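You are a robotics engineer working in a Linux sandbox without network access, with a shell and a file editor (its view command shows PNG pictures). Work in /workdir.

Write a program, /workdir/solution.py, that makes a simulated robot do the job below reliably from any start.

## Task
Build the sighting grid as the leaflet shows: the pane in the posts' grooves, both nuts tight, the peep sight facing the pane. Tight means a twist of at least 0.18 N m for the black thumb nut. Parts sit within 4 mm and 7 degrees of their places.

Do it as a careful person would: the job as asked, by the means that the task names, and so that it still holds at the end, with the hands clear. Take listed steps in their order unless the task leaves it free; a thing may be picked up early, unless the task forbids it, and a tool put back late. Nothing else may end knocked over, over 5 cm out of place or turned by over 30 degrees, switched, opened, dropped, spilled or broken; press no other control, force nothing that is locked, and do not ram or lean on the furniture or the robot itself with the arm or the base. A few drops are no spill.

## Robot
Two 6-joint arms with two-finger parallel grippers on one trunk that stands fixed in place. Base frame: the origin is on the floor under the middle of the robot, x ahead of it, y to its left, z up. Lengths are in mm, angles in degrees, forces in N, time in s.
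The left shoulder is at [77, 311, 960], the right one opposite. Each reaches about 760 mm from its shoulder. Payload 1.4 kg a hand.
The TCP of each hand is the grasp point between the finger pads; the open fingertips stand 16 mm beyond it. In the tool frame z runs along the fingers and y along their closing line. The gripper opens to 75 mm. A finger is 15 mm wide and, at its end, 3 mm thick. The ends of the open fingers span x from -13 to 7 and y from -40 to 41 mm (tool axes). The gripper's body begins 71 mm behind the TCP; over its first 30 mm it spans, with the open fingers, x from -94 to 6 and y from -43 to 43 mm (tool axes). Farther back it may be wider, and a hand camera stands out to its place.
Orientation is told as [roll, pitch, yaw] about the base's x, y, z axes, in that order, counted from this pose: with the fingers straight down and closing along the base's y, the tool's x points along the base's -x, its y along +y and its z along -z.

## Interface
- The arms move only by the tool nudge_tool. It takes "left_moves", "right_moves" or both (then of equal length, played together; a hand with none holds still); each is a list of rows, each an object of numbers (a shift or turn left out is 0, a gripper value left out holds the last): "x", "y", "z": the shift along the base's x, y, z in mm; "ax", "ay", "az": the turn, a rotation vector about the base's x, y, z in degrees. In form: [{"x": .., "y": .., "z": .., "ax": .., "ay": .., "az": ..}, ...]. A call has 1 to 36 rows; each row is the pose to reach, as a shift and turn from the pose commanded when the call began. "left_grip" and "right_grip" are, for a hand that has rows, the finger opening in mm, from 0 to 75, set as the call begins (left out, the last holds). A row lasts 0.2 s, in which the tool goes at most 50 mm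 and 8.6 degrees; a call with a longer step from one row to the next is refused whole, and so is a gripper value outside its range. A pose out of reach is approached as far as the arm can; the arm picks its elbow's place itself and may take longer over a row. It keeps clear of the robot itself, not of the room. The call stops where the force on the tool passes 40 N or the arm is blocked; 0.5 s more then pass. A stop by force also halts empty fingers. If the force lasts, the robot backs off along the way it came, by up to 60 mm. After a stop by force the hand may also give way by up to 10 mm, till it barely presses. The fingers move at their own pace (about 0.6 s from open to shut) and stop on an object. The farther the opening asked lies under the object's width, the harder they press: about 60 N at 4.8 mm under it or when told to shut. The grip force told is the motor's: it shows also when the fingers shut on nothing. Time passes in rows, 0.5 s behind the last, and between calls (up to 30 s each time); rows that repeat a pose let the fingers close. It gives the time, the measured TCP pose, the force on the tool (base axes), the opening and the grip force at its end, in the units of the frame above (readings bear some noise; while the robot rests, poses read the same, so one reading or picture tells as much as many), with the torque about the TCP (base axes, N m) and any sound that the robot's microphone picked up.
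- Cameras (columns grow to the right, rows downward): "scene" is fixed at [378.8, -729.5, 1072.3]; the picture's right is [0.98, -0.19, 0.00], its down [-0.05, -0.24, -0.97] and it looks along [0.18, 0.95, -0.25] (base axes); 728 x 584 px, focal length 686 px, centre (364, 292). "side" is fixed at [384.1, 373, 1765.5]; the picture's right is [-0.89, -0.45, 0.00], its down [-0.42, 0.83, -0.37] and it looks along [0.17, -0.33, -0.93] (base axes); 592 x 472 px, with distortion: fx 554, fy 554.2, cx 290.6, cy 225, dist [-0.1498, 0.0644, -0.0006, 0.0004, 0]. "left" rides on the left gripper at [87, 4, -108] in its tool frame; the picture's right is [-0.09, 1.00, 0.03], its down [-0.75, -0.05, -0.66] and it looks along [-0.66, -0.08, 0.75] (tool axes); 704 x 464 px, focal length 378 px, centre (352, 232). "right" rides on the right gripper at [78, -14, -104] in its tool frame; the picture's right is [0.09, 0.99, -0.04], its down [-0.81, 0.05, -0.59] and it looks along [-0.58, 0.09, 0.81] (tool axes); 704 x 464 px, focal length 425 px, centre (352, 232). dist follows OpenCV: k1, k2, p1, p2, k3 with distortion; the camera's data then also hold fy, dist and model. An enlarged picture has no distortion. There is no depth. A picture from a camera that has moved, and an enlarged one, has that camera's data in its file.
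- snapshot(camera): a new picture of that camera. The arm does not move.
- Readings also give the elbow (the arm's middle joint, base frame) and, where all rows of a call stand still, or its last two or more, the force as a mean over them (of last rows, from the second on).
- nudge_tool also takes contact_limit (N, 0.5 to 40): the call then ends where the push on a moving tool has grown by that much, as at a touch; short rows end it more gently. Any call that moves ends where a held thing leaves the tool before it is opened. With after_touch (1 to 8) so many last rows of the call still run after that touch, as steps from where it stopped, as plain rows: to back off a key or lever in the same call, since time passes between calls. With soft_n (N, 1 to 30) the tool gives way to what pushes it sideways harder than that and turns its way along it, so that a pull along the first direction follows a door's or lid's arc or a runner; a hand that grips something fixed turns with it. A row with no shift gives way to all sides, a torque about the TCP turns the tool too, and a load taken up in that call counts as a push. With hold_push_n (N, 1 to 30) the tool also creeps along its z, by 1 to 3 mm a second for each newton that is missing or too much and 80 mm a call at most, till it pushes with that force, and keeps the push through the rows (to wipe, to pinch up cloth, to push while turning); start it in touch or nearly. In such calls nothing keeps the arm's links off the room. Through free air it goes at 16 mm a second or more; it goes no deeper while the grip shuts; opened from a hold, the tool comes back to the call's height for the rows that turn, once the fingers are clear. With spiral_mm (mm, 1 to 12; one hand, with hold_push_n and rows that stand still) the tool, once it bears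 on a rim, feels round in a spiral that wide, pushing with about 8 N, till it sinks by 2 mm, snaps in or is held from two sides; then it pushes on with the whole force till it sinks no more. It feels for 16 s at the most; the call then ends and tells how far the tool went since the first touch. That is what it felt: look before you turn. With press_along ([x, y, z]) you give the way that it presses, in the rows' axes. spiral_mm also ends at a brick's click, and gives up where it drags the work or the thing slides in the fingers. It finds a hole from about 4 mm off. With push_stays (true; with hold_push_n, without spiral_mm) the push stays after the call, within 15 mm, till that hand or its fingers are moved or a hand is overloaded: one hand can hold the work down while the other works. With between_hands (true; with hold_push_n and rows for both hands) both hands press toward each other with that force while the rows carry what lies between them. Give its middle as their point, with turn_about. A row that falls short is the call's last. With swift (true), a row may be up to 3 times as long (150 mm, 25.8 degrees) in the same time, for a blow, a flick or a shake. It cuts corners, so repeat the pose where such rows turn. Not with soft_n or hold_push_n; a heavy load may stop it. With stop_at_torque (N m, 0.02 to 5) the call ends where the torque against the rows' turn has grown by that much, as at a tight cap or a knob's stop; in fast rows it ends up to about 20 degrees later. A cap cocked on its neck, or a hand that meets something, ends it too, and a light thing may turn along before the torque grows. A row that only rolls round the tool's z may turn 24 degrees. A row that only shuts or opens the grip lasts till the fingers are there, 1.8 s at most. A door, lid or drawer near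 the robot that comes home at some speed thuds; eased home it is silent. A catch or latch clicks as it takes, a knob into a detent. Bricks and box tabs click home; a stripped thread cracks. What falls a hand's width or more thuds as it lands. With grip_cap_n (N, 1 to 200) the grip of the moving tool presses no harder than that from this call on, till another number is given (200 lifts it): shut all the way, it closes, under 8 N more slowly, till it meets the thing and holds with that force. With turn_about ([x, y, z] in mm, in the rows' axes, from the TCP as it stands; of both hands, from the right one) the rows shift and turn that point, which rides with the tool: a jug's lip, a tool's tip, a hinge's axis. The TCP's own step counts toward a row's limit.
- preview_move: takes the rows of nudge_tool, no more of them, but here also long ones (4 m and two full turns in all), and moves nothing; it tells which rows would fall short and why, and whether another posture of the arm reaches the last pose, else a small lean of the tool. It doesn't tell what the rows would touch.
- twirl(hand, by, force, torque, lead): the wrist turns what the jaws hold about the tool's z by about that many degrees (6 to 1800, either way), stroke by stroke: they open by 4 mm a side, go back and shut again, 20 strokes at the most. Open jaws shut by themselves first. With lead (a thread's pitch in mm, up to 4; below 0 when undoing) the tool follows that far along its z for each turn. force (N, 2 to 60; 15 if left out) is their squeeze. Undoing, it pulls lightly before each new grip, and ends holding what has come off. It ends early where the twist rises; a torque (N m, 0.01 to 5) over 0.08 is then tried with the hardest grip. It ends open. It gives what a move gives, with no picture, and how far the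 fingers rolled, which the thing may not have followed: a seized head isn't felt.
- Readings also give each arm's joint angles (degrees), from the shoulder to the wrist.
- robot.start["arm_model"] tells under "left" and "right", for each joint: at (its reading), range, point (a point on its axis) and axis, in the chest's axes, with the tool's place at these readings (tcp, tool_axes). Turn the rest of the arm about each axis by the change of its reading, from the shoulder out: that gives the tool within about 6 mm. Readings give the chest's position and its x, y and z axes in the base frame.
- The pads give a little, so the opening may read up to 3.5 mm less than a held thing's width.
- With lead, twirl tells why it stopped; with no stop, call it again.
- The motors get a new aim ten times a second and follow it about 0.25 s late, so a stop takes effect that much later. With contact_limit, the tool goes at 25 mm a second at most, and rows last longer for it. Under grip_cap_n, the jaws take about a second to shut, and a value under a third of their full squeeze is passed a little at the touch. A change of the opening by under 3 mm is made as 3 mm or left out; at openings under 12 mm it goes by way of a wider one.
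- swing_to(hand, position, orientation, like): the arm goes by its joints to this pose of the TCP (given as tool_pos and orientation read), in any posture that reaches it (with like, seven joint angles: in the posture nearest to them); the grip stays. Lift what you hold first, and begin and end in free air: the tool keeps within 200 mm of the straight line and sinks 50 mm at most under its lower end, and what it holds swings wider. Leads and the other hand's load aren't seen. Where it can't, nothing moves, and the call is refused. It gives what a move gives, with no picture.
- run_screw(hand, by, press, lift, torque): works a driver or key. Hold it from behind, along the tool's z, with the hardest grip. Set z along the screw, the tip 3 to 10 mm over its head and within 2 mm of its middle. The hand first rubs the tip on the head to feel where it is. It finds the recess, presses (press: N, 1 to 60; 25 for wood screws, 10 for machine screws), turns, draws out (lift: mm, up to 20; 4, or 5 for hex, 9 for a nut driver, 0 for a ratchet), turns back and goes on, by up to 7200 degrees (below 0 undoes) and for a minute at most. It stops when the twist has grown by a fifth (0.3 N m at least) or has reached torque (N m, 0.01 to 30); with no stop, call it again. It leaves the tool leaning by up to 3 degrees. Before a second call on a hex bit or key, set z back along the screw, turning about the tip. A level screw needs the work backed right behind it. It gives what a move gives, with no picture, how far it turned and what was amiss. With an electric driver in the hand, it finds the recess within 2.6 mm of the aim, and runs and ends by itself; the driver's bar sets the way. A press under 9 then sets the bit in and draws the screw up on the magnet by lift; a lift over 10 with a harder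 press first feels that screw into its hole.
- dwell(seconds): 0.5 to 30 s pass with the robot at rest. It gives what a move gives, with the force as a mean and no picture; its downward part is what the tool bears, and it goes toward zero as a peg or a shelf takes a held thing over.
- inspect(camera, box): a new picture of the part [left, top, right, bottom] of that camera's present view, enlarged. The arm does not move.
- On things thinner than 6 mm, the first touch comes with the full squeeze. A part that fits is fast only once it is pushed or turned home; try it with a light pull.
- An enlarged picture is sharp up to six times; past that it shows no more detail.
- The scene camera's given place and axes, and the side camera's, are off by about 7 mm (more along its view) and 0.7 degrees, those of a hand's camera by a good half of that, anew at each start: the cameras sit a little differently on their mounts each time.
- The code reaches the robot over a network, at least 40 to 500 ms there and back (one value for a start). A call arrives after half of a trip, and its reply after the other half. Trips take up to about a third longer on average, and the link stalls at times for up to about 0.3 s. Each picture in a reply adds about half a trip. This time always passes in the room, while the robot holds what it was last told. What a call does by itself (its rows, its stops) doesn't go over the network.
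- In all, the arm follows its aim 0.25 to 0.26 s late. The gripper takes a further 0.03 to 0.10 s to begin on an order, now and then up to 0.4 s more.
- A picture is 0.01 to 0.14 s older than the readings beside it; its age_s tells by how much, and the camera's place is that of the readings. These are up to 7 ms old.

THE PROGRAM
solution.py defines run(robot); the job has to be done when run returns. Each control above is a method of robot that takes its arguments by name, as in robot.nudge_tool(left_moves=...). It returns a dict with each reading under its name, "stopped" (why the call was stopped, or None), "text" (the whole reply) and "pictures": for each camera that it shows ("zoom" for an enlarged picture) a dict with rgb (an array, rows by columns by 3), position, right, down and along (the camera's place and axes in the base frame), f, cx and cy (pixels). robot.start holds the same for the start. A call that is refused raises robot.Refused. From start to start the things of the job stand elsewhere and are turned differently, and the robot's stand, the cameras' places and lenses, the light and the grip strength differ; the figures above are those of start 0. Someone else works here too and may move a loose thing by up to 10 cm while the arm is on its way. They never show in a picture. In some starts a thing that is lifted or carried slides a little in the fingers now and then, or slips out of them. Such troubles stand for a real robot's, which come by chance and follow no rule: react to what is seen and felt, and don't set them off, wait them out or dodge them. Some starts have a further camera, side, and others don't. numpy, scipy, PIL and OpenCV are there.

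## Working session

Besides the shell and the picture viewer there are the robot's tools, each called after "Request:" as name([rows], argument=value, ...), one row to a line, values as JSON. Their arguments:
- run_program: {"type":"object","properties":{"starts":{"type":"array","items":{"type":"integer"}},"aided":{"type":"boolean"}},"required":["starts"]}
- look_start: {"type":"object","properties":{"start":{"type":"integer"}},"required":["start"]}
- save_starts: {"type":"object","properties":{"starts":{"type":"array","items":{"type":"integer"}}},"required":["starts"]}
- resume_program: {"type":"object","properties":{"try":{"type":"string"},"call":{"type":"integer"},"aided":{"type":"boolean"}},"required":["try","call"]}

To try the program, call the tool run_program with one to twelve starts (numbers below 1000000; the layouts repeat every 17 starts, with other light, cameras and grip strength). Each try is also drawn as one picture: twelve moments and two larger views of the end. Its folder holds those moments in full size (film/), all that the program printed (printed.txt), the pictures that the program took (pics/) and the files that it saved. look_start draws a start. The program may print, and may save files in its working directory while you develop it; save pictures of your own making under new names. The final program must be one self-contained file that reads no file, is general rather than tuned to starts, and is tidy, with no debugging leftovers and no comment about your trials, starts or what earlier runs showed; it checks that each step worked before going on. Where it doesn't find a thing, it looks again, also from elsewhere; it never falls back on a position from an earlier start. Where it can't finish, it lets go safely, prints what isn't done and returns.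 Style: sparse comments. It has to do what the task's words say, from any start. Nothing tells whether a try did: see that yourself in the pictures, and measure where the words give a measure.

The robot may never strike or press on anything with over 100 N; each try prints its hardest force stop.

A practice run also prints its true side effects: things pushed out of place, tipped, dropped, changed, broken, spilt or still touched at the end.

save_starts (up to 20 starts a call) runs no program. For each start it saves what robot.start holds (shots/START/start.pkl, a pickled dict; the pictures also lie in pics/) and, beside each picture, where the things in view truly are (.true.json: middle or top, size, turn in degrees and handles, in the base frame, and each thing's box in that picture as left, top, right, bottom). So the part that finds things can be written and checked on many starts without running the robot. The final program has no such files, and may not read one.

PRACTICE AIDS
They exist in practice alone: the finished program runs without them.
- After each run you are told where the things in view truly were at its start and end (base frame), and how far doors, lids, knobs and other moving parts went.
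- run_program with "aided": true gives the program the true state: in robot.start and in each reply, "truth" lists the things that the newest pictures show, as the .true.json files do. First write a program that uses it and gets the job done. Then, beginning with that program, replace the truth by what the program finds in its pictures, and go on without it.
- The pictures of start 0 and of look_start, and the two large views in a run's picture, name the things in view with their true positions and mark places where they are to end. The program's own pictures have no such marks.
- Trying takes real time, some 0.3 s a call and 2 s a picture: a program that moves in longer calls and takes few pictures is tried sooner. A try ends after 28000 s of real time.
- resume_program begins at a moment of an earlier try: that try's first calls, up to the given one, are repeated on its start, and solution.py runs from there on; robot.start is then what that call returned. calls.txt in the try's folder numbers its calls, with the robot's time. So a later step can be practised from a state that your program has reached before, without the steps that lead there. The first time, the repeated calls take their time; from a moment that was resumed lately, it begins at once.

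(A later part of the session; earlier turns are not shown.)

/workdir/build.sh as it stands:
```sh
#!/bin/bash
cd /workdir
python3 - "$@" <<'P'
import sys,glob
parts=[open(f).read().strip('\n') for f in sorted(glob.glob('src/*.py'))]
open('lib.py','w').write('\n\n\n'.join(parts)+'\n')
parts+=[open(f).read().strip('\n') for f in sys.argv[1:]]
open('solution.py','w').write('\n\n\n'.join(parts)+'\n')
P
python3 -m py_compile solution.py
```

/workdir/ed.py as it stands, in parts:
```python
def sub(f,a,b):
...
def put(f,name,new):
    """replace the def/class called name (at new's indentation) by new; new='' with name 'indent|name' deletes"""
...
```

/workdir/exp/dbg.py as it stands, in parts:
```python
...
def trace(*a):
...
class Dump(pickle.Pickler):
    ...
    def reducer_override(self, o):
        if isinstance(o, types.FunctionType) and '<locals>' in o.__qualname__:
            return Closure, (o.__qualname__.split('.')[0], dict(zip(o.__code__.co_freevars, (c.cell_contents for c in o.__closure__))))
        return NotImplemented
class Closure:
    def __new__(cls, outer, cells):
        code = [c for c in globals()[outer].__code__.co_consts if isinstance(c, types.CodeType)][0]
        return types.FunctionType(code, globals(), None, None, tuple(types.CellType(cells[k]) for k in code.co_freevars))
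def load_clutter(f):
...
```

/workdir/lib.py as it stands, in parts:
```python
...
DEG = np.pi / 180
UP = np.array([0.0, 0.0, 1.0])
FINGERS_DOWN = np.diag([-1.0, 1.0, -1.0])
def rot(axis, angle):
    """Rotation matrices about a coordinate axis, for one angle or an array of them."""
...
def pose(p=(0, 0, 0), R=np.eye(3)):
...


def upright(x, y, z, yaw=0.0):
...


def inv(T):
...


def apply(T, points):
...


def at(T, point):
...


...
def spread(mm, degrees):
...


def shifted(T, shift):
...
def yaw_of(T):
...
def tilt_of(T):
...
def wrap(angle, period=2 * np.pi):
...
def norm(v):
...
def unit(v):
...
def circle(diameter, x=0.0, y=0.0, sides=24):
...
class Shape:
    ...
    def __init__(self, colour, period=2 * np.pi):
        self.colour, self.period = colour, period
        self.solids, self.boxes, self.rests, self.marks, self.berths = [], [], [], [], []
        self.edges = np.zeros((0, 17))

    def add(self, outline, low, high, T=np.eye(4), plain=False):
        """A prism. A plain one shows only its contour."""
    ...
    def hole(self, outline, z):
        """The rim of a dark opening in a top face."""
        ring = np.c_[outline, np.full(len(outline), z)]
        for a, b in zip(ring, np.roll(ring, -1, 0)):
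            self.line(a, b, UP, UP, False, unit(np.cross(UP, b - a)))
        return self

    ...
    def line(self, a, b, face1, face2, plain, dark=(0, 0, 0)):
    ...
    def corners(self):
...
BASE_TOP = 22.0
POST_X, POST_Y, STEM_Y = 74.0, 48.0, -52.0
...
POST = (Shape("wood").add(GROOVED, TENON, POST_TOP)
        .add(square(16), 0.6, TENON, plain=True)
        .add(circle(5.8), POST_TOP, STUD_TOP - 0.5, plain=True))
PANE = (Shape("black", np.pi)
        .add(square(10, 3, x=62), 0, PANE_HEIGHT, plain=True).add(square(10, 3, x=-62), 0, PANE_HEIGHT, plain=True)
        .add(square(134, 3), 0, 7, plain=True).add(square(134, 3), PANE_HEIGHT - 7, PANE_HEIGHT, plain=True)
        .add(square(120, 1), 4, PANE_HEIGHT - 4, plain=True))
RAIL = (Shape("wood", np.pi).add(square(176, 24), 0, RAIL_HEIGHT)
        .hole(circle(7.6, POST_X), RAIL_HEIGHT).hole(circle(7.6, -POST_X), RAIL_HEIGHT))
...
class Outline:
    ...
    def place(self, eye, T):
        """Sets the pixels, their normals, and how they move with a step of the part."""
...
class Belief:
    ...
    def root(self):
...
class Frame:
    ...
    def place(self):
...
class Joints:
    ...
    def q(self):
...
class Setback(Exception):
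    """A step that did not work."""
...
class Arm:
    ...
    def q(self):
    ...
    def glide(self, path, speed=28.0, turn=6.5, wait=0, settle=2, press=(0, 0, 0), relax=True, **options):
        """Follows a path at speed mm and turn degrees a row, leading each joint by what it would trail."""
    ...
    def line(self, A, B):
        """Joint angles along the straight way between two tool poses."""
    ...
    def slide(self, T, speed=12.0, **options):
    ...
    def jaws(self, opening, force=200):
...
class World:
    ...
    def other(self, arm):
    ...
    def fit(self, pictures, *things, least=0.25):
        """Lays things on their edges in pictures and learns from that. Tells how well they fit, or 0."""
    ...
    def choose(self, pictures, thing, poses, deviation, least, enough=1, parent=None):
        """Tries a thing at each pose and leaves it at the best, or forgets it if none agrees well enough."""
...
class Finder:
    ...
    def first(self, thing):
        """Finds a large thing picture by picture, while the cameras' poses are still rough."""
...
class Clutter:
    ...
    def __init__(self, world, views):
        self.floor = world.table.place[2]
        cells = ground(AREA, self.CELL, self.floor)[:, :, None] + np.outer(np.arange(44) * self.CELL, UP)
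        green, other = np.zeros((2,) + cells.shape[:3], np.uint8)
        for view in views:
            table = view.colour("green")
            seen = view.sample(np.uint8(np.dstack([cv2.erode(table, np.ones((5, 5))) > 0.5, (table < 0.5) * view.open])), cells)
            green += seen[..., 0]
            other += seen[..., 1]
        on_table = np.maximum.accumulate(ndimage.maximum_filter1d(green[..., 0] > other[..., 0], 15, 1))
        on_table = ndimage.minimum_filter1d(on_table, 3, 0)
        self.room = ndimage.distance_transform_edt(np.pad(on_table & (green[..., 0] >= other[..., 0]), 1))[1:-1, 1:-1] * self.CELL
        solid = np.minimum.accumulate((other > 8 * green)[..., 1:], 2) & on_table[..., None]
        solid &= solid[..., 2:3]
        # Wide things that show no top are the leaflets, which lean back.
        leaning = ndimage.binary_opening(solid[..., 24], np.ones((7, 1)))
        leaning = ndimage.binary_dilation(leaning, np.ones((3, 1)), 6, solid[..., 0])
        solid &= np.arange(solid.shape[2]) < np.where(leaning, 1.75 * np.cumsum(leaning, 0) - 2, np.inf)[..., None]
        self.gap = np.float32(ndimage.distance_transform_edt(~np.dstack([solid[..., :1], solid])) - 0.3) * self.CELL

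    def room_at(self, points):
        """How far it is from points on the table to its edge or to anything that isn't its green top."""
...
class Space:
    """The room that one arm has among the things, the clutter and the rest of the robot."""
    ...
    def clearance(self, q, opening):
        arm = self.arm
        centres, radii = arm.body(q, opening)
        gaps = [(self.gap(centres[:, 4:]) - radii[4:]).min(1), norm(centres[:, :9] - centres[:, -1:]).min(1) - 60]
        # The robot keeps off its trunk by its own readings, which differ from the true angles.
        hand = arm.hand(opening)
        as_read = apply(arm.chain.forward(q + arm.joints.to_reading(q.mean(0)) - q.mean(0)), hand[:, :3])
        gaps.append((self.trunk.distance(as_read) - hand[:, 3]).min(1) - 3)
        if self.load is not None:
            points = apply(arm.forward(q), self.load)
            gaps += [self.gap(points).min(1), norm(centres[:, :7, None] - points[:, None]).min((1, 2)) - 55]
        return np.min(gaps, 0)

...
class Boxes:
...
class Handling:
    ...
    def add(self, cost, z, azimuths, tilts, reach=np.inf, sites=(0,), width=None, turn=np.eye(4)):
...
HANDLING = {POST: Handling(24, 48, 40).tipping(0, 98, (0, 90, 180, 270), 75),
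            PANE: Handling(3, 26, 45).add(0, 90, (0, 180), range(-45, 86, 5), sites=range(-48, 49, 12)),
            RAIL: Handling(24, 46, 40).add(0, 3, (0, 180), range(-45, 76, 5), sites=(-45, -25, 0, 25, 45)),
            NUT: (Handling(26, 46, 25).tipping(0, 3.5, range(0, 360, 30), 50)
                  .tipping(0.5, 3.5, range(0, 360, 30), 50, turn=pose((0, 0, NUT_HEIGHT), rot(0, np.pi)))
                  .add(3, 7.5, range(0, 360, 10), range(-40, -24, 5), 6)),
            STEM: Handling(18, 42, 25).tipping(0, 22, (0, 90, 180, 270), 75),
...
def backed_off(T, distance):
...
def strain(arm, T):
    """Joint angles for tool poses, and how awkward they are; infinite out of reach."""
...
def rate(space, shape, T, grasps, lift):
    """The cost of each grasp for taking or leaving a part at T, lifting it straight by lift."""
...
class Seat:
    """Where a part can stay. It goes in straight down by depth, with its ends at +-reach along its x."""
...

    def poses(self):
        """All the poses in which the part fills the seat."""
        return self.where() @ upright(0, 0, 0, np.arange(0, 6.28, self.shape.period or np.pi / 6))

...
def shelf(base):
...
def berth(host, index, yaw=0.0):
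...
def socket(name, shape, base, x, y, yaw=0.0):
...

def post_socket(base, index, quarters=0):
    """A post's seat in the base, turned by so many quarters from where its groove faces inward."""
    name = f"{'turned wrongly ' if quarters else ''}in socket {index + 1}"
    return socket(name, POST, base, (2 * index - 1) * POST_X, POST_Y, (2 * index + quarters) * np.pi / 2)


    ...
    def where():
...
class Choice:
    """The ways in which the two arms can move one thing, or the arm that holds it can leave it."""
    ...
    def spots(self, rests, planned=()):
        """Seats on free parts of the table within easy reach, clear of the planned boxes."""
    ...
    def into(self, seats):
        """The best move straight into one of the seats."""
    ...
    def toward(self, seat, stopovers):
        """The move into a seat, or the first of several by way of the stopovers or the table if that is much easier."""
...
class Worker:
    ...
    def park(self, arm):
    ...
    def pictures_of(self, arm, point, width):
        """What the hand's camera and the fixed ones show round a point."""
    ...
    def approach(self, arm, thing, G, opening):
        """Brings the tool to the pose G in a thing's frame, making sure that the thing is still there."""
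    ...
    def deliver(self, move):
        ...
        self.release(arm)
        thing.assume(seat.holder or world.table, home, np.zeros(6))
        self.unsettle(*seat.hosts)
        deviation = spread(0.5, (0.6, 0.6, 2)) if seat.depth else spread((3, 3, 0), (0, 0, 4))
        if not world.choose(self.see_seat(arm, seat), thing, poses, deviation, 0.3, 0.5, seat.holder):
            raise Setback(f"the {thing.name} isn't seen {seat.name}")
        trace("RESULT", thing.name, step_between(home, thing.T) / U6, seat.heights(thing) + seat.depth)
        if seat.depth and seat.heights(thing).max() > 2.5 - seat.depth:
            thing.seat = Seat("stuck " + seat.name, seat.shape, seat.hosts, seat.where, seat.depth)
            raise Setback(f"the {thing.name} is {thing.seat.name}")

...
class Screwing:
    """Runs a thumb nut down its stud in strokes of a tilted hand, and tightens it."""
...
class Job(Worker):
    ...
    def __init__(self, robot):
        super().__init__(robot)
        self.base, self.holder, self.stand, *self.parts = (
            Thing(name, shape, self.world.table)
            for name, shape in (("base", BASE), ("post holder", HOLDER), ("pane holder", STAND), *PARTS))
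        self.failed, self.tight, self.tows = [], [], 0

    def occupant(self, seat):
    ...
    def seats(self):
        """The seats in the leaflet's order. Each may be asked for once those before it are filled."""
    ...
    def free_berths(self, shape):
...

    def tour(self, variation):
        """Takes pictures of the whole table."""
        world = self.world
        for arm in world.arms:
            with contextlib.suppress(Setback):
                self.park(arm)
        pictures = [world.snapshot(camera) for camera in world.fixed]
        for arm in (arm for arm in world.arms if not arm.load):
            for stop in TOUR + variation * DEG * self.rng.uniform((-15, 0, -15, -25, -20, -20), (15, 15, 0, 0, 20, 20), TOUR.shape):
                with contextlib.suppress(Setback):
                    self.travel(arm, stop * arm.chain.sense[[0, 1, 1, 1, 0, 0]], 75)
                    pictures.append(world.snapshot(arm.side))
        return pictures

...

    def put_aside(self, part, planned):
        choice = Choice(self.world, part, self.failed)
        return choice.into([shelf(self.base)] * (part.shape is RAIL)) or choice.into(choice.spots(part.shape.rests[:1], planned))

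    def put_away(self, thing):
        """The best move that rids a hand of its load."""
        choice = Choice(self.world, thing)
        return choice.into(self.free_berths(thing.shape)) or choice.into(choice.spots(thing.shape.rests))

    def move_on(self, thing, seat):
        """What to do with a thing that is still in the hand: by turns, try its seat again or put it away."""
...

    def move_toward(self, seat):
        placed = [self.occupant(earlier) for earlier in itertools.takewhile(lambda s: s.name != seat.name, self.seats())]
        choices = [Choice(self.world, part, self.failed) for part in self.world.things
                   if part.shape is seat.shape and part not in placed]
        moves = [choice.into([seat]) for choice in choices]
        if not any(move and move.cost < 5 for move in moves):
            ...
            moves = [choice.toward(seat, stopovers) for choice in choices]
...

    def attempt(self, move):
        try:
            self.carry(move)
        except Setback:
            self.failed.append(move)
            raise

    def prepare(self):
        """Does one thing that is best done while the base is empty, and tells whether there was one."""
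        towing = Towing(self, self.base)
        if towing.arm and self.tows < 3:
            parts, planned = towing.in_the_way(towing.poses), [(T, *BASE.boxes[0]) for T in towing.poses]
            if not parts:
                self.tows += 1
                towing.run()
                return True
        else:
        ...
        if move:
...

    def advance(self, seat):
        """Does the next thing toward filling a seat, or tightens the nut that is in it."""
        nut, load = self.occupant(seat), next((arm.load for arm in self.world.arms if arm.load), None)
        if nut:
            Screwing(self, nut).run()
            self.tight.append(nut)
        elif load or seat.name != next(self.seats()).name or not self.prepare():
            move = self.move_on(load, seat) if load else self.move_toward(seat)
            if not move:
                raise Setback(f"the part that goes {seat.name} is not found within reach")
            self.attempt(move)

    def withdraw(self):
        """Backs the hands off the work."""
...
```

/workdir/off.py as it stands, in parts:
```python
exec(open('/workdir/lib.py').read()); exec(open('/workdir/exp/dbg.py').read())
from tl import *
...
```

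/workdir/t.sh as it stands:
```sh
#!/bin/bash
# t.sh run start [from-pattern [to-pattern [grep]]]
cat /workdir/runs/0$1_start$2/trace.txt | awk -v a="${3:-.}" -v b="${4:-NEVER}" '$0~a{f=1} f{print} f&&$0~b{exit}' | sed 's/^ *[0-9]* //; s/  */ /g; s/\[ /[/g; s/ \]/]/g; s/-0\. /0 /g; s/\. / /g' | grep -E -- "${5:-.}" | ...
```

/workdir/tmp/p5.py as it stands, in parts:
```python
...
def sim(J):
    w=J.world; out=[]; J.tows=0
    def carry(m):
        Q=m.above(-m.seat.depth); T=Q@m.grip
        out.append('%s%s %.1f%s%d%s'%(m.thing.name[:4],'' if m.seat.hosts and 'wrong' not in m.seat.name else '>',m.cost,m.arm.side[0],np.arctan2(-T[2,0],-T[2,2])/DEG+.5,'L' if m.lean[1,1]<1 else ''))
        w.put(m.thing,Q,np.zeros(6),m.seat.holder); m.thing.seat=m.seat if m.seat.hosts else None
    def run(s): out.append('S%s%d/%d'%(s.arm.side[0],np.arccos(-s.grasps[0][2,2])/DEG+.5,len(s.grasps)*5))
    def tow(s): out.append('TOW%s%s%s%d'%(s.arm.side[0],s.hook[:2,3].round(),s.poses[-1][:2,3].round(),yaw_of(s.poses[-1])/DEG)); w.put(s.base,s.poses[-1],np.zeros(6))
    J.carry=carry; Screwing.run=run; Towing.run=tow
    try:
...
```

```bash
cd /workdir; export OMP_NUM_THREADS=1 OPENBLAS_NUM_THREADS=1; cat > src/87_tow.py <<'E'
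class Towing:
    """Draws a part over the table, by shut fingertips in one of its holes, to where it can be taken."""

    TRAIL = 300.0
    DISTANCES = (30, 55, 80)
    ANGLES = np.array(list(itertools.product(range(0, 360, 15), (-15, 20, 30, 37, 45), (0, 25, -25, 45, -45)))) * DEG

    def __init__(self, worker, thing):
        self.worker, self.world, self.thing = worker, worker.world, thing
        self.arm = self.hook = self.poses = None
        best = self.hardship(thing.T) - 1
        holes = thing.shape.holes if best > 3.5 and tilt_of(thing.T) < 0.2 and thing.parent is self.world.table else []
        for distance, (hole, width), way in itertools.product(self.DISTANCES, holes, np.c_[circle(2), np.zeros(24)]):
            poses, cost = self.course(hole, way, distance), distance / 200
            if cost < best and self.has_room(poses) and (cost := cost + self.hardship(poses[-1])) < best:
                effort, arm, hook = self.hooking(hole - min(0.38 * width, 5) * UP, way, distance)
                cost += effort + 0.7 * len(self.in_the_way(poses))
                if cost < best:
                    best, self.arm, self.hook, self.poses = cost, arm, hook, poses

    def hardship(self, T):
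        """How awkward it is to take the part at T."""
        shape, how = self.thing.shape, HANDLING[self.thing.shape]
        return min(8, *(rate(Space(self.world, arm, [self.thing], True), shape, T, how.grasps[how.costs < 0.5], 16).min()
                        for arm in self.world.arms))

    def movable(self):
        """The things that may be taken out of the way first."""
        return []

    def course(self, hole, way, distance):
        """The thing's poses on its way. It turns in behind the hole, as a trailer does."""
        T, gone = self.thing.T, np.linspace(0, distance, 6)[1:]
        angle = wrap(np.arctan2(way[1], way[0]) - np.arctan2(hole[1], hole[0]) - yaw_of(T))
        turns = angle - 2 * np.arctan(np.tan(angle / 2) * np.exp(-gone / self.TRAIL))
        return pose(at(T, hole) + np.outer(gone, way), rot(2, turns) @ T[:3, :3]) @ pose(-hole)

    def has_room(self, poses):
        """Whether the thing stays on the table and clear of all that can't be taken out of its way."""
        world, shape = self.world, self.thing.shape
        space = Space(world, world.arms[0], [self.thing, *self.movable()], True)
        holes = apply(poses[-1], np.array([hole for hole, _ in shape.holes]))
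        return space.gap(apply(poses, shape.sketch * (1, 1, 0) + 15 * UP)).min() > 10 and world.clutter.room_at(holes).min() > 16

    def in_the_way(self, poses):
        swept = Boxes([(T, *self.thing.shape.boxes[0]) for T in poses])
        return [part for part in self.movable() if not part.seat and swept.distance(apply(part.T, part.shape.sketch)).min() < 22]

    def hooking(self, point, way, distance):
        """The least effort of pulling at a point, with the arm and the tool's pose in the thing's frame that take it."""
        azimuth, tilt, lean = self.ANGLES.T
        R = rot(2, azimuth) @ rot(0, lean) @ rot(1, -tilt) @ FINGERS_DOWN
        corner = np.c_[np.where(tilt > 0, 7, -4.6), -2 * np.sign(lean), np.full(len(R), 16)]
        tool, ways = pose(at(self.thing.T, point), R) @ pose(-corner), []
        stages = np.stack([backed_off(tool, 50)] + [shifted(tool, gone * way) for gone in (0, distance / 2, distance)], 1)
        for arm in self.world.arms:
            (q, cost), space = strain(arm, stages), Space(self.world, arm, [self.thing], True)
            cost = cost.max(1) + 0.6 * np.abs(lean) + 0.5 * (tilt - 0.6) ** 2
            good = np.flatnonzero(cost < 4)
            if len(good):
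                gap = space.clearance(q[good].reshape(-1, 6), 0).reshape(len(good), -1).min(1)
                cost = cost[good] + np.where(gap > 4, 4 * np.exp(-np.abs(gap) / 5), np.inf)
                ways.append((cost.min(), arm, inv(self.thing.T) @ tool[good[cost.argmin()]]))
        return min(ways, key=lambda way: way[0], default=(np.inf, None, None))

    def run(self):
        worker, arm, thing = self.worker, self.arm, self.thing
        tips = self.hook @ pose((0, 0, 16))
        shift = (self.poses[-1] @ tips - thing.T @ tips)[:3, 3]
        weight = 6.5e-6 * np.ptp(thing.shape.corners, axis=0).prod()
        trace("===== tow", thing.name, arm.side, tips[:3, 3], (thing.T @ tips)[2, :3], shift, thing.place, yaw_of(thing.T) / DEG, self.poses[-1][:3, 3], yaw_of(self.poses[-1]) / DEG)
        worker.park(self.world.other(arm))
        worker.approach(arm, thing, shifted(self.hook, 9 * UP), 0)
        start = thing.T @ self.hook
        arm.slide(start, 4, press=-3 * UP, relax=False)
        arm.glide(arm.line(start, shifted(start, shift))[0][1:], 6, press=0.43 * (4.5 + weight) * unit(shift) - 4.5 * UP)
        end = np.r_[at(arm.T, (0, 0, 16))[:2], (thing.T @ tips)[2, 3]]
        arm.slide(shifted(arm.T, 15 * UP), 6)
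        arm.slide(backed_off(arm.T, 50))
        arm.jaws(75)
        poses = upright(*end, yaw_of(self.poses[-1]) + DEG * np.array([0, -8, 8, -16, 16])) @ pose(-tips[:3, 3])
        pictures = worker.pictures_of(arm, end, 100 + 3 * thing.shape.radius)
        if not self.world.choose(pictures, thing, poses, spread((6, 6, 0), (0, 0, 4)), 0.35, 0.5):
            raise Setback(f"the {thing.name} did not follow the fingers")
        trace("TOWED", thing.place, yaw_of(thing.T) / DEG)


class BaseTowing(Towing):
    """Draws the empty base to where the later steps are within reach."""

    DISTANCES = (50, 80, 110, 140, 170)

    @functools.cached_property
    def panes(self):
        return [Choice(self.world, thing) for thing in self.world.things if thing.shape is PANE]

    def hardship(self, T):
        """How awkward the nuts and the pane are with the base at T."""
        arms, posts = self.world.arms, apply(T, np.array([(-POST_X, POST_Y, 0), (POST_X, POST_Y, 0)]))
        cost = np.exp((cdist(posts[:, :2], [arm.chain.root[:2] for arm in arms]).min(1) - 590) / 25).sum()
        for choice in self.panes:
            tool = T @ upright(0, POST_Y, [[[BASE_TOP + 10]], [[BASE_TOP + 120]]], [[0], [np.pi]]) @ choice.grasps
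            cost += min(8, *((taking + strain(arm, tool)[1].mean(0)).min() for arm, taking in zip(arms, choice.taking)))
        return cost

    def movable(self):
        return [thing for thing in self.world.things if thing.shape in HANDLING]
E
python3 - <<'E'
from ed import *
sub('20','self.solids, self.boxes, self.rests, self.marks, self.berths = [], [], [], [], []','self.solids, self.boxes, self.holes, self.rests, self.marks, self.berths = [], [], [], [], [], []')
sub('20','''        for a, b in zip(ring, np.roll(ring, -1, 0)):
            self.line(a, b, UP, UP''','''        self.holes.append((ring.mean(0), np.ptp(outline[:, 0])))
        for a, b in zip(ring, np.roll(ring, -1, 0)):
            self.line(a, b, UP, UP''')
sub('70','''rot(0, np.pi)))
                  .add(3, 7.5, range(0, 360, 10), range(-40, -24, 5), 6)),''','''rot(0, np.pi)))),''')
sub('70',"hand[:, 3]).min(1) - 3)","hand[:, 3]).min(1) - 10)")
sub('65','np.cumsum(leaning, 0) - 2,','np.cumsum(leaning, 0) - 1.5,')
# berths
sub('75','''    def poses(self):''','''    def turned(self, yaw, name=None):
        """The same seat for a part that is turned in it."""
        return Seat(name or self.name, self.shape, self.hosts, lambda: self.where() @ upright(0, 0, 0, yaw),
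                    self.depth, self.reach, self.play)

    def poses(self):''')
put('75','berth','''def berth(host, index):
    shape, local = host.shape.berths[index]
    depth = host.shape.corners[:, 2].max() - local[2, 3]
    return Seat(f"in place {index + 1} of the {host.name}", shape, [host], lambda: host.T @ local,
                depth, *((8, 1.0) if shape is POST else (65, 0.5)))''')
put('75','post_socket','''def post_socket(base, index):
    """A post's seat in the base, with its groove facing inward."""
    return socket(f"in socket {index + 1}", POST, base, (2 * index - 1) * POST_X, POST_Y, index * np.pi)''')
sub('80','''Seat("stuck " + seat.name, seat.shape, seat.hosts, seat.where, seat.depth)''','''seat.turned(0, "stuck " + seat.name)''')
sub('90','''        self.failed, self.tight, self.tows = [], [], 0''','''        self.failed, self.tight, self.homes, self.tows = [], [], {}, 0''')
sub('90','''    def tour(self, variation):''','''    def free_homes(self, shape):
        """The empty places in the holders that such parts came from, in all the turns that fit."""
        return [seat.turned(quarters * np.pi / 2) for seat in self.homes.values()
                if seat.shape is shape and not self.occupant(seat) for quarters in range(4 if shape is POST else 1)]

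    def tour(self, variation):''')
sub('90','choice.into(self.free_berths(thing.shape)) or','choice.into(self.free_homes(thing.shape)) or')
put('90','move_toward','''    def spare(self, seat):
        """The parts that could fill a seat."""
        placed = [self.occupant(earlier) for earlier in itertools.takewhile(lambda s: s.name != seat.name, self.seats())]
        return [part for part in self.world.things if part.shape is seat.shape and part not in placed]

    def move_toward(self, seat):
        choices = [Choice(self.world, part, self.failed) for part in self.spare(seat)]
        moves = [choice.into([seat]) for choice in choices]
        if not any(move and move.cost < 5 for move in moves):
            wrongly = [seat.turned(quarters * np.pi / 2, "turned wrongly " + seat.name) for quarters in (1, 2, 3)]
            stopovers = wrongly + self.free_homes(POST) if seat.shape is POST else []
            moves = [choice.toward(seat, stopovers) for choice in choices]
        return min(filter(None, moves), key=lambda move: move.cost, default=None)''')
put('90','attempt','''    def attempt(self, move):
        seat = move.thing.seat
        if seat and seat.hosts[0].shape.berths:
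            self.homes.setdefault(seat.name, seat.turned(yaw_of(inv(seat.where()) @ move.thing.T)))
        try:
            self.carry(move)
        except Setback:
            self.failed.append(move)
            raise

    def tow_free(self, parts):
        """Draws out one of the parts that no hand can get hold of, and tells whether there was one."""
        towing = next((towing for part in parts if (towing := Towing(self, part)).arm), None)
        if towing:
            towing.run()
        return bool(towing)''')
sub('90','towing = Towing(self, self.base)','towing = BaseTowing(self, self.base)')
put('90','advance','''    def advance(self, seat):
        """Does the next thing toward filling a seat, or tightens the nut that is in it."""
        nut, load = self.occupant(seat), next((arm.load for arm in self.world.arms if arm.load), None)
        if nut:
            Screwing(self, nut).run()
            self.tight.append(nut)
        elif load or seat.name != next(self.seats()).name or not self.prepare():
            move = self.move_on(load, seat) if load else self.move_toward(seat)
            if (not move or move.cost > 5) and not load and self.tow_free(self.spare(seat)):
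                return
            if not move:
                raise Setback(f"the part that goes {seat.name} is not found within reach")
            self.attempt(move)''')
sub('90','''        towing = next((towing for part in parts if (towing := Towing(self, part)).arm), None)
        if towing:
            towing.run()
        return bool(towing)''','''        for towing in (Towing(self, part) for part in parts):
            if towing.arm:
                towing.run()
                return True
        return False''')
sub('tmp/p5.py','J.tows=0','J.tows=0; J.homes=getattr(J,"homes",{})')
sub('tmp/p5.py','w.put(s.base,','w.put(s.thing,')
sub('tmp/p5.py',"'wrong' not in m.seat.name","'wrong' not in m.seat.name and 'place' not in m.seat.name")
sub('exp/dbg.py',"return Closure, (o.__qualname__.split('.')[0],","return Closure, (o.__qualname__.split('.<')[0],")
sub('exp/dbg.py',"globals()[outer].__code__","eval(outer).__code__")
sub('exp/dbg.py',"types.CellType(cells[k])","types.CellType(cells.get(k))")
E
./build.sh exp/dbg.py; ((cat tmp/p5.py; echo "
for st in (1,2):
    w,J=ld(38,51,'step%d'%st); t=time.time(); print(sim(J),round(time.time()-t))
")|python3 - > tmp/o1.txt 2>&1 &  (cat tmp/p5.py; echo "
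for st in (7,9):
    w,J=ld(38,3,'step%d'%st); t=time.time(); print(sim(J),round(time.time()-t))
")|python3 - > tmp/o2.txt 2>&1; wait); cat tmp/o1.txt tmp/o2.txt
```

```text
rail 1.5r45 TOWl[-75.  44.][503.  45.]-89 post 0.5l70 post> 3.4r60 post 0.7r50 pane 2.8l65 rail 2.3l55 nut 0.6l45 Sl45/125 nut 0.7r45 Sr55/115 stem 0.5l35 peep 1.1l30 11
post 0.5l65 post> 3.4r60 post 0.7r55 pane 1.0l50 rail 1.0l45 nut 0.6l45 Sl30/145 nut 0.8l45 Sr60/100 stem 0.5l35 peep 1.0l30 6
TOWr[ 8. -2.][218.  79.]-13 nut 0.9r50 Sl5/225 stem 0.4l25 peep 3.0l0L 16
***the part that goes on stud 2 is not found within reach 13
```

```bash
cd /workdir; export OMP_NUM_THREADS=1 OPENBLAS_NUM_THREADS=1; python3 - <<'E'
from ed import *
sub('87','    TRAIL = 300.0\n','')
sub('87','np.exp(-gone / self.TRAIL)','np.exp(-gone * norm(hole[:2]) / 148 ** 2)')
E
./build.sh exp/dbg.py; (cat tmp/p5.py; echo "
for st in (7,9):
    w,J=ld(38,3,'step%d'%st); t=J.spare(J.pending())[0]; print(t.place)
    A=np.array(list(itertools.product(range(0,360,15),(-35,-25,-15,5,20,30,45),(0,25,-25,35,-35,45,-45,55,-55))))
    azimuth,tilt,lean=A.T*DEG
    R = rot(2, azimuth) @ rot(0, lean) @ rot(1, -tilt) @ FINGERS_DOWN
    corner = np.c_[np.where(tilt > 0, 7, -4.6), -2 * np.sign(lean), np.full(len(R), 16)]
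    tool = pose(at(t.T,(0,0,13.5)), R) @ pose(-corner)
    for a in w.arms:
        q,c=strain(a,np.stack([backed_off(tool,50),tool,shifted(tool,np.array([55,0,0]))],1)); c=c.max(1); sp=Space(w,a,[t],True); g=np.flatnonzero(c<4)
        gap=np.array([sp.clearance(q[i],0).min() for i in g]); print(a.side,[(A[g[i]].tolist(),round(gap[i]),round(c[g[i]],1)) for i in np.argsort(-gap)[:6]])
")|python3 - | sed 's/np.float64//g'
```

```text
[178.67 117.69 744.55]
left [([285, -25, -35], 5, (0.6)), ([300, -25, -25], -1, (0.2)), ([270, -15, -45], -1, (1.3)), ([285, -15, -35], -2, (0.2)), ([255, 5, -45], -2, (0.5)), ([330, -35, 0], -4, (0.3))]
right [([75, 20, 35], 1, (0.4)), ([90, 30, 35], 1, (0.5)), ([105, 45, 25], -1, (0.5)), ([90, 45, 35], -2, (0.5)), ([330, -25, 0], -3, (0.3)), ([105, 30, 25], -3, (0.5))]
[167.67 130.4  744.9 ]
left [([285, -25, -35], -7, (0.4)), ([285, -15, -35], -7, (0.2)), ([330, -35, 0], -8, (0.2)), ([270, 5, -35], -10, (0.2)), ([255, 5, -55], -11, (1.9)), ([285, -25, -45], -11, (1.2))]
right [([105, 45, 35], -4, (0.8)), ([90, 45, 45], -4, (0.8)), ([105, 30, 35], -5, (1.0)), ([75, 5, 35], -5, (3.5)), ([90, 20, 35], -5, (0.8)), ([90, 30, 35], -7, (0.5))]
```

```bash
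cd /workdir; export OMP_NUM_THREADS=1 OPENBLAS_NUM_THREADS=1; (cat tmp/p5.py; echo "
for st in (7,):
    w,J=ld(38,3,'step%d'%st); t=J.spare(J.pending())[0]; print(t.place, w.arms[0].chain.low/DEG, w.arms[0].chain.high/DEG)
    A=np.array(list(itertools.product(range(0,360,10),range(-35,61,10),range(-60,61,10))))
    azimuth,tilt,lean=A.T*DEG
    R = rot(2, azimuth) @ rot(0, lean) @ rot(1, -tilt) @ FINGERS_DOWN
    corner = np.c_[np.where(tilt > 0, 7, -4.6), -2 * np.sign(lean), np.full(len(R), 16)]
    tool = pose(at(t.T,(0,0,13.5)), R) @ pose(-corner)
    for a in w.arms:
        q,c=strain(a,np.stack([backed_off(tool,50),tool,shifted(tool,np.array([55,0,0]))],1)); sp=Space(w,a,[t],True); g=np.flatnonzero(c[:,1]<5)
        Q=q[g].reshape(-1,6); C,r=a.body(Q,0); hand=a.hand(0)
        asr=apply(a.chain.forward(np.array([a.joints.to_reading(x) for x in Q])),hand[:,:3])
        G=np.array([(sp.gap(C[:,4:])-r[4:]).min(1),(sp.trunk.distance(asr)-hand[:,3]).min(1),norm(C[:, :9] - C[:, -1:]).min(1) - 60]).reshape(3,-1,3)
        print(a.side,'read-true',(asr[1::3,0]-C[1::3,18]).mean(0))
        for i in np.argsort(-G[1,:,1]+100*(G[0,:,1]<4))[:8]: print(A[g[i]],c[g[i]],G[:,i].round().ravel(),(q[g[i],1]/DEG).round())
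")|python3 - | sed 's/np.float64//g'
```

```text
[178.67 117.69 744.55] [-173.  -88.    2.  -88.  -88. -118.] [148. 118. 175.  88.  88. 118.]
left read-true [-4.42 -4.21  2.07]
[280 -15 -50] [1.59 0.36 1.43] [  5.  10. -14.  30.  21.  65. 153. 163. 167.] [-45.  55.  98.  73.  28.  54.]
[270  -5 -50] [1.02 0.29 0.9 ] [  2.  13. -20.  30.  21.  66. 165. 174. 184.] [-45.  52. 101.  70.  29.  59.]
[260  15 -50] [0.53 0.27 0.51] [-20.   7. -44.  29.  21.  64. 177. 185. 208.] [-41.  48. 107.  65.  37.  66.]
[270   5 -50] [0.51 0.26 0.5 ] [-19.   8. -41.  29.  21.  65. 166. 175. 195.] [-42.  49. 105.  65.  35.  59.]
[260   5 -50] [0.94 0.29 0.84] [  5.  13. -14.  29.  20.  64. 177. 186. 195.] [-46.  51. 101.  70.  31.  64.]
[250  15 -50] [0.99 0.3  0.88] [ -3.  14. -23.  29.  20.  63. 189. 197. 207.] [-45.  50. 102.  70.  33.  72.]
[80  5 40] [0.67 0.79 0.43] [  3.  14. -37.  27.  19.  70. 227. 239. 229.] [ -37.   39.  119.   61.   12. -111.]
[240  25 -50] [1.38 0.36 1.24] [-12.  14. -33.  30.  19.  62. 201. 209. 214.] [-43.  51. 102.  72.  35.  80.]
right read-true [-2.3   7.06  6.15]
[90 35 50] [0.91 0.87 1.05] [ -2.  14. -44.  31.  24.  68. 216. 230. 209.] [ 55.  55.  90.  23. -58. -12.]
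[100  45  50] [1.17 1.11 1.31] [-14.  12. -40.  32.  24.  68. 226. 240. 219.] [ 54.  56.  92.  20. -63. -16.]
[90 25 50] [0.98 0.91 1.79] [-13.  10. -40.  32.  23.  67. 175. 195. 160.] [ 57.  64.  70.  49. -55. -23.]
[90 45 60] [1.53 1.37 1.62] [-18.   8. -44.  32.  23.  69. 228. 236. 222.] [ 52.  56. 102.  -6. -67.   8.]
[80 25 50] [0.77 0.74 0.93] [  4.  14. -43.  30.  23.  68. 202. 217. 195.] [ 56.  56.  87.  28. -55.  -8.]
[80 15 50] [0.99 0.88 2.58] [-12.  10. -40.  32.  23.  67. 157. 178. 139.] [ 57.  66.  66.  54. -52. -18.]
[70  5 50] [1.22 0.96  inf] [-16.   8. -41.  32.  23.  67. 135. 158. 103.] [ 57.  69.  60.  59. -51. -14.]
[70 15 50] [0.7  0.68 0.91] [  3.  14. -44.  29.  23.  68. 185. 201. 177.] [ 56.  58.  83.  33. -52.  -4.]
```

```bash
cd /workdir; export OMP_NUM_THREADS=1 OPENBLAS_NUM_THREADS=1; python3 - <<'E'
from ed import *
sub('87','(-15, 20, 30, 37, 45), (0, 25, -25, 45, -45)','(-15, 15, 30, 42), (0, 25, -25, 40, -40, 50, -50)')
sub('87','DISTANCES = (30, 55, 80)','DISTANCES = (25, 40, 55, 80)')
sub('87','''
    def movable(self):
        return [thing for thing in self.world.things if thing.shape in HANDLING]
''','')
put('87','movable','')
sub('87','''        self.arm = self.hook = self.poses = None
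''','''        self.loose = [part for part in self.world.things if part.shape in HANDLING and not part.seat and part is not thing]
        self.arm = self.hook = self.poses = None
''')
sub('87','''                effort, arm, hook = self.hooking(hole - min(0.38 * width, 5) * UP, way, distance)
                cost += effort + 0.7 * len(self.in_the_way(poses))''','''                cleared = self.in_the_way(poses)
                effort, arm, hook = self.hooking(hole - min(0.38 * width, 5) * UP, way * distance, cleared)
                cost += effort + 0.7 * len(cleared)''')
sub('87','*self.movable()]','*self.loose]')
put('87','in_the_way','''    def swept(self, poses):
        return [(T, *self.thing.shape.boxes[0]) for T in poses]

    def in_the_way(self, poses):
        return [part for part in self.loose if Boxes(self.swept(poses)).distance(apply(part.T, part.shape.sketch)).min() < 22]''')
sub('87','def hooking(self, point, way, distance):','def hooking(self, point, shift, cleared):')
sub('87','np.stack([backed_off(tool, 50)] + [shifted(tool, gone * way) for gone in (0, distance / 2, distance)], 1)','np.stack([backed_off(shifted(tool, 9 * UP), 50), tool, shifted(tool, shift), backed_off(shifted(tool, shift + 15 * UP), 50)], 1)')
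sub('87','strain(arm, stages), Space(self.world, arm, [self.thing], True)','strain(arm, stages), Space(self.world, arm, [self.thing, *cleared], True)')
put('90','put_aside','''    def put_aside(self, parts, planned=()):
        """Takes one of some parts out of the way, and tells whether it could."""
        for part in parts:
            choice = Choice(self.world, part, self.failed)
            move = choice.into([shelf(self.base)] * (part.shape is RAIL)) or choice.into(choice.spots(part.shape.rests[:1], planned))
            if move:
                self.attempt(move)
                return True
        return False''')
put('90','tow_free','''    def tow(self, things):
        """Tows one of some things that lies awkwardly, or clears its way. Tells whether it did."""
        for thing in things:
            towing = (BaseTowing if thing is self.base else Towing)(self, thing)
            if not towing.arm or self.tows[thing] > 2:
                continue
            if parts := towing.in_the_way(towing.poses):
                return self.put_aside(parts, towing.swept(towing.poses))
            self.tows[thing] += 1
            towing.run()
            return True
        return False''')
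put('90','prepare','''    def prepare(self):
        """Does one thing that is best done while the base is empty, and tells whether there was one."""
        loose = [part for part in self.parts if part in self.world.things and not part.seat]
        return self.tow([self.base, *loose]) or self.put_aside(filter(self.gets_shut_in, loose))''')
put('90','shut_in','''    def gets_shut_in(self, part):
        """Whether the finished frame would keep the hands from a part."""
        frame = self.base.T, np.array([-88, 36, 0]), np.array([88, 60, 165])
        return Choice(self.world, part, planned=[frame]).taking.min() > Choice(self.world, part).taking.min() + 1''')
sub('90','self.tow_free(','self.tow(')
sub('90','[], [], {}, 0','[], [], {}, collections.Counter()')
sub('87','''        best = self.hardship(thing.T) - 1
        holes = thing.shape.holes if best > 3.5 and tilt_of(thing.T) < 0.2 and thing.parent is self.world.table else []
        for distance, (hole, width), way in itertools.product(self.DISTANCES, holes, np.c_[circle(2), np.zeros(24)]):''','''        if thing.shape.holes and not thing.seat and tilt_of(thing.T) < 0.2 and (now := self.hardship(thing.T)) > 4.5:
            self.plan(now - 1)

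    def plan(self, best):
        """Looks for a pull that costs less than best."""
        for distance, (hole, width), way in itertools.product(self.DISTANCES, self.thing.shape.holes, np.c_[circle(2), np.zeros(24)]):''')
sub('tmp/p5.py','J.tows=0','J.tows=collections.Counter()')
E
./build.sh exp/dbg.py; ((cat tmp/p5.py; echo "
for s,st in ((51,1),(0,1)):
    w,J=ld(38,s,'step%d'%st); t=time.time(); print(sim(J),round(time.time()-t))
")|python3 - > tmp/o1.txt 2>&1 &  (cat tmp/p5.py; echo "
for st in (1,7,9):
    w,J=ld(38,3,'step%d'%st); t=time.time(); print(sim(J),round(time.time()-t))
print(sim(job_of(3)))
")|python3 - > tmp/o2.txt 2>&1; wait); cat tmp/o1.txt tmp/o2.txt
```

```text
rail 1.5r45 post 0.5l70 post> 3.6r60 post 0.9r55 ***the part that goes in the grooves is not found within reach 5
rail> 1.3r35 TOWl[ -2. -57.][475.  22.]-88 post 0.7r65 post> 3.5r70 post 0.6r50 pane 1.7l60 rail 2.1r50 nut 0.6l50 Sl40/135 nut 0.6r50 Sr50/130 stem 0.6l40 peep 1.1l30 9
TOWl[-71.  -5.][236. 129.]98 post 0.4l35 post 0.2l45 pane 0.3l30 rail 0.6l20 nut 0.4l40 Sl0/235 TOWl[10. -1.][216.  49.]-10 nut 1.1r45 Sl0/230 stem 0.4l25 peep 1.1l0 41
TOWl[10. -1.][219.  48.]-10 nut 1.1l-29 Sl5/225 stem 0.4l25 peep 3.0l0L 16
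***the part that goes on stud 2 is not found within reach 13
TOWl[-71.  -5.][235. 127.]98 post 0.4l35 post 0.2l45 pane 0.3l30 rail 0.7l15 nut 0.4l45 Sl0/235 TOWl[10. -2.][216.  47.]-4 nut 1.1l-29 Sl0/225 stem 0.4l30 peep 1.2l-4
```

```bash
cd /workdir; export OMP_NUM_THREADS=1 OPENBLAS_NUM_THREADS=1; cat > tmp/p11.py <<'E'
def cands(T,n=8):
    out=[]
    for distance,(hole,width),way in itertools.product(T.DISTANCES,T.thing.shape.holes,np.c_[circle(2),np.zeros(24)]):
        poses=T.course(hole,way,distance); w=T.world
        room=(Space(w,w.arms[0],[T.thing,*T.loose],True).gap(apply(poses,T.thing.shape.sketch*(1,1,0)+15*UP)).min(), w.clutter.room_at(apply(poses[-1],np.array([h for h,_ in T.thing.shape.holes]))).min())
        if room[0]<=0: continue
        h=T.hardship(poses[-1])
        if h>3: continue
        cl=T.in_the_way(poses); e=T.hooking(hole-min(.38*width,5)*UP,way*distance,cl)[0]
        out.append((h+distance/200+.7*len(cl),'d%d hole%s way%d end%s %d hard %.1f eff %.1f gap %d room %d %s'%(distance,hole[:2].round(),np.arctan2(way[1],way[0])/DEG,poses[-1][:2,3].round(),yaw_of(poses[-1])/DEG,h,e,*room,[c.name for c in cl])))
    print(T.thing.name,T.thing.place.round(),T.hardship(T.thing.T),*[o[1] for o in sorted(out)[:n]],sep='\n')
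E
((cat tmp/p5.py tmp/p11.py; echo "
w,J=ld(38,51,'step1'); cands(BaseTowing(J,J.base))
")|python3 - > tmp/o1.txt 2>&1 &  (cat tmp/p5.py tmp/p11.py; echo "
w,J=ld(38,3,'step1'); cands(Towing(J,min(J.parts[4:6],key=lambda t:t.place[0]))); print(Choice(w,J.parts[3]).taking.min(1))
")|python3 - > tmp/o2.txt 2>&1; wait); cat tmp/o1.txt tmp/o2.txt
```

```text
base
[544.  64. 739.]
9.669481291414993
d80 hole[-74.  48.] way150 end[499.  90.] -77 hard 1.3 eff 0.4 gap 6 room 137 []
d140 hole[-74.  48.] way165 end[452.  81.] -64 hard 0.5 eff 0.4 gap 15 room 95 ['rail']
d170 hole[-74.  48.] way165 end[433.  89.] -57 hard 0.3 eff 0.4 gap 15 room 79 ['rail']
d140 hole[-74.  48.] way180 end[443.  46.] -66 hard 0.5 eff 0.4 gap 15 room 85 ['rail']
d170 hole[-74.  48.] way180 end[424.  44.] -59 hard 0.4 eff 0.4 gap 15 room 68 ['rail']
d110 hole[-74.  48.] way180 end[463.  48.] -73 hard 0.7 eff 0.4 gap 15 room 103 ['rail']
d110 hole[-74.  48.] way165 end[471.  76.] -71 hard 0.8 eff 0.4 gap 15 room 111 ['rail']
d140 hole[  0. -52.] way-165 end[408.  33.] -89 hard 0.6 eff 0.3 gap 15 room 46 ['rail']
nut
[176. 118. 743.]
8
d80 hole[-0.  0.] way14 end[254. 139.] -10 hard 0.7 eff 1.1 gap 15 room 93 ['rail']
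d80 hole[-0.  0.] way0 end[257. 118.] -10 hard 0.7 eff 1.2 gap 15 room 91 ['rail']
d80 hole[-0.  0.] way-15 end[254.  97.] -10 hard 0.9 eff 1.2 gap 15 room 88 ['rail']
[2.47 2.55]
```

```bash
cd /workdir; export OMP_NUM_THREADS=1 OPENBLAS_NUM_THREADS=1; python3 - <<'E'
from ed import *
sub('87','''        return min(8, *(rate(Space(self.world, arm, [self.thing], True), shape, T, how.grasps[how.costs < 0.5], 16).min()
                        for arm in self.world.arms))''','''        grasps = (how.grasps[how.costs < 0.5] @ Choice.LEANS[:, None]).reshape(-1, 4, 4)
        return min(8, *(rate(Space(self.world, arm, [self.thing], True), shape, T, grasps, 16).min() for arm in self.world.arms))''')
sub('87','.min() > 10 and world','.min() > 5 and world')
E
./build.sh exp/dbg.py; (cat tmp/p5.py tmp/p11.py; echo "
w,J=ld(38,3,'step1'); t=time.time(); T=Towing(J,min(J.parts[4:6],key=lambda t:t.place[0])); print(time.time()-t, T.poses[-1][:3,3]); r=J.parts[3]; print(Towing(J,r).hardship(r.T)); C=Choice(w,r)
for m in (C.into([shelf(J.base)]),C.into(C.spots(RAIL.rests,T.swept(T.poses)))):
    print(m and (m.cost,m.above(0)[:3,3]))
    w.put(r,m.above(0),np.zeros(6),m.seat.holder); r.seat=m.seat if m.seat.hosts else None; cands(Towing(J,T.thing))
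")|python3 -
```

```text
13.405486345291138 [253.85 139.01 742.62]
0.6862506483481334
(np.float64(3.277382415671652), array([329.42, 141.42, 764.25]))
nut
[176. 118. 743.]
8
d40 hole[-0.  0.] way29 end[211. 138.] -10 hard 0.6 eff 1.0 gap 15 room 54 []
d40 hole[-0.  0.] way14 end[215. 129.] -10 hard 0.6 eff 1.0 gap 15 room 53 []
d40 hole[-0.  0.] way0 end[216. 118.] -10 hard 0.6 eff 1.0 gap 15 room 51 []
d55 hole[-0.  0.] way-15 end[230. 104.] -10 hard 0.6 eff 1.1 gap 15 room 63 []
d40 hole[-0.  0.] way-15 end[215. 108.] -10 hard 0.6 eff 1.0 gap 15 room 49 []
d55 hole[-0.  0.] way0 end[231. 118.] -10 hard 0.6 eff 1.1 gap 15 room 66 []
d55 hole[-0.  0.] way14 end[230. 133.] -10 hard 0.6 eff 1.1 gap 15 room 68 []
d55 hole[-0.  0.] way29 end[224. 146.] -10 hard 0.6 eff 1.0 gap 15 room 69 []
(np.float64(3.2742062105538743), array([270. , 492. , 742.5]))
nut
[176. 118. 743.]
8
d40 hole[-0.  0.] way29 end[211. 138.] -10 hard 0.6 eff 1.0 gap 15 room 54 []
d40 hole[-0.  0.] way14 end[215. 129.] -10 hard 0.6 eff 1.0 gap 15 room 53 []
d40 hole[-0.  0.] way0 end[216. 118.] -10 hard 0.6 eff 1.0 gap 15 room 51 []
d40 hole[-0.  0.] way-15 end[215. 108.] -10 hard 0.6 eff 1.0 gap 15 room 49 []
d40 hole[-0.  0.] way-30 end[211.  98.] -10 hard 0.6 eff 1.0 gap 15 room 46 []
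d55 hole[-0.  0.] way-15 end[230. 104.] -10 hard 0.6 eff 1.1 gap 15 room 63 []
d55 hole[-0.  0.] way0 end[231. 118.] -10 hard 0.6 eff 1.1 gap 15 room 66 []
d55 hole[-0.  0.] way14 end[230. 133.] -10 hard 0.6 eff 1.1 gap 15 room 68 []
```

```bash
cd /workdir; export OMP_NUM_THREADS=1 OPENBLAS_NUM_THREADS=1; python3 - <<'E'
from ed import *
sub('87','DISTANCES = (25, 40, 55, 80)','DISTANCES = (25, 52, 80)')
put('90','put_aside','''    def put_aside(self, parts, planned=(), shelving=True):
        """Takes one of some parts out of the way, and tells whether it could. The rail may wait on the base."""
        for part in parts:
            choice = Choice(self.world, part, self.failed)
            on_base = choice.into([shelf(self.base)] * (part.shape is RAIL))
            move = shelving and on_base or choice.into(choice.spots(part.shape.rests[:1], planned)) or on_base
            if move:
                self.attempt(move)
                return True
        return False''')
sub('90','towing.swept(towing.poses))','towing.swept(towing.poses), thing is not self.base)')
E
./build.sh exp/dbg.py; ((cat tmp/p5.py; echo "
for s,st in ((51,1),(3,1),(12,1),(2,1),(14,1)):
    w,J=ld(38,s,'step%d'%st); t=time.time(); print(s,sim(J),round(time.time()-t))
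")|python3 - > tmp/o1.txt 2>&1 &  (cat tmp/p5.py; echo "
for i in (1,5,7,8,10,13,15,16):
    t=time.time(); print(i,sim(job_of(i)),round(time.time()-t))
")|python3 - > tmp/o2.txt 2>&1; wait); cat tmp/o1.txt tmp/o2.txt; cat tmp/p7.py; ./t.sh 38 2 'STEP 1' 'STEP 4' '=====|SETBACK|SURVEY|opening|load|in hand|RESULT' | head -30; (cat tmp/p4.py tmp/p7.py; echo "show([(38,2,81),(38,2,82)],4,350)")|python3 -
```

```text
51 TOWl[-73.  43.][499.  90.]-77 post 0.5l65 post> 3.4r60 post 0.7r55 pane 1.1l55 rail 1.1l45 nut 0.6l45 Sl30/140 nut 0.8l45 Sr60/105 stem 0.5l35 peep 1.0l30 10
3 rail 3.3l20L TOWl[10. -1.][213. 155.]-10 post 0.4l35 post 0.2l45 pane 0.3l30 rail 0.6l25 nut 0.4l40 Sl0/235 nut 2.7r50L Sl0/230 stem 0.4l25 peep 1.1l0 31
12 post 0.3r45 post 0.3r30 pane 0.7l45 ***the part that goes on the posts is not found within reach 6
2 post 0.3l50 post 0.5r30 pane 0.5l35 rail 0.9r45 nut 0.7l40 Sl15/220 nut 0.6r50 Sr20/150 stem 0.4l30 peep 1.3r50 8
14 post> 3.2l40 post 0.5l45 post 0.4r45 pane 3.3r50 rail 1.0l50 nut 0.6r50 Sl35/130 nut 0.6r40 Sr55/120 stem 0.5l40 peep 1.4l35 10
1 post 0.4l35 post 0.5l45 pane 0.5r40 rail 0.8r40 nut 0.6l50 Sl30/145 nut 0.6r35 Sr10/205 stem 0.4l30 peep 1.0r45 8
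5 post 0.6l45 post 0.3l40 pane 0.5r40 rail 0.7r40 nut 0.5r40 Sr5/225 nut 0.6l45 Sl10/170 stem 1.0r45 peep 4.8l30 7
7 post 0.8l-19 post 0.4r55 pane 0.6r45 rail 0.8l30 nut 0.5l45 Sl5/225 nut 0.5r50 Sr10/200 stem 2.3r55 peep 0.9l35 7
8 peep> 1.0l40 post 0.3l25 post 0.4l40 pane 1.0l50 rail 0.7l35 nut 0.5l50 Sl0/230 nut 0.6l50 Sl40/145 stem 0.6l25 peep 0.8l35 12
10 peep> 1.2r40 post 0.6r55 post 0.6r35 pane 1.9l60 rail 1.0r45 nut 0.6l45 Sl35/130 nut 0.6r40 Sr35/145 stem 0.4l40 peep 0.9r35 13
13 nut> 1.1l40 post 0.4l40 post 0.8r70 pane 1.5r60 rail 1.4r50 nut 0.6l45 Sl50/135 nut 0.6r50 Sr50/135 stem 0.5l45 peep 1.0l35 14
15 post 0.4l35 post 0.9l40 pane 1.9l60 rail 0.9l40 nut 0.5l50 Sl10/200 nut 0.6l50 Sl45/110 stem> 6.6l30 stem 1.3l55 peep 1.3l30 12
16 post 0.2r30 post 0.3r35 pane 0.3r40 rail 0.5r35 nut 0.5r25 Sr0/235 nut 0.6r30 Sr5/225 stem 0.6r40 peep 1.6r5 8
def crop(w,p,t,size=300,pad=1.5):
    o=w.outlines([p],[t]); im=p.rgb[...,::-1]
    P=p.project(apply(inv(w.eye(p))@t.T,t.shape.corners)); c=(P.min(0)+P.max(0))/2; r=max(np.ptp(P,axis=0).max()/2*pad,20); k=size/2/r
    im=cv2.warpAffine(im,np.array([[k,0,size/2-k*c[0]],[0,k,size/2-k*c[1]]]),(size,size),flags=cv2.INTER_CUBIC)
    for x in o:
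        x.search(5); wt=x.match(1.2*max(1,.3*x.scale.mean()))[1]
        for (u,v),g in zip((x.pixels-c)*k+size/2,wt): cv2.circle(im,(int(u*16),int(v*16)),16,(0,255,0) if g>.3 else (255,0,255),-1,16,4)
    return im
def sheet(ims,cols=4):
    ims=ims+[ims[0]*0]*(-len(ims)%cols); cv2.imwrite('tmp/a.png',np.vstack([np.hstack(ims[i:i+cols]) for i in range(0,len(ims),cols)]))
def show(specs,cols=4,size=300,after=False):
    ims=[]
    for run,st,n in specs:
        w,pics,things=ld(run,st,n)
        if after: w.fit(pics,*things)
        ims+=[crop(w,p,things[0],size) for p in pics]
    sheet(ims,cols)
===== post in socket 1 left 0.3 tilt 50 clock 57.0
opening 23.4 34.2
 load 0.5 0.04
 load 4 -0.05
 load 9 -0.05
SETBACK the post isn't seen in the fingers
SURVEY [] base 3/0 0 0 26 0 1 1 1 1 1 1 1
===== post in socket 1 left 0.1 tilt 50 clock 146.0
 load 0.5 0.07
 load 4 0.18
 load 9 0.38
 load 0.5 0.58
 load 0.5 0.61
 load 0.5 0.56
RESULT post [0.43 0.77 0.43 -0.06 0.32 1.58] [0.39 0.41]
===== post in socket 2 right 0.6 tilt 25 clock 193.2
opening 23.8 34.0
 load 0.5 0.66
in hand [-0.8 -0.05 1.55 0.59 -0.02 0.37] 23.8
 load 0.5 0.58
 load 0.5 0.56
 load 0.5 0.55
 load 0.5 0.61
 load 0.5 0.61
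RESULT post [-0.01 -0.61 0.34 0.07 0.06 0.11] [0.42 0.44]
```

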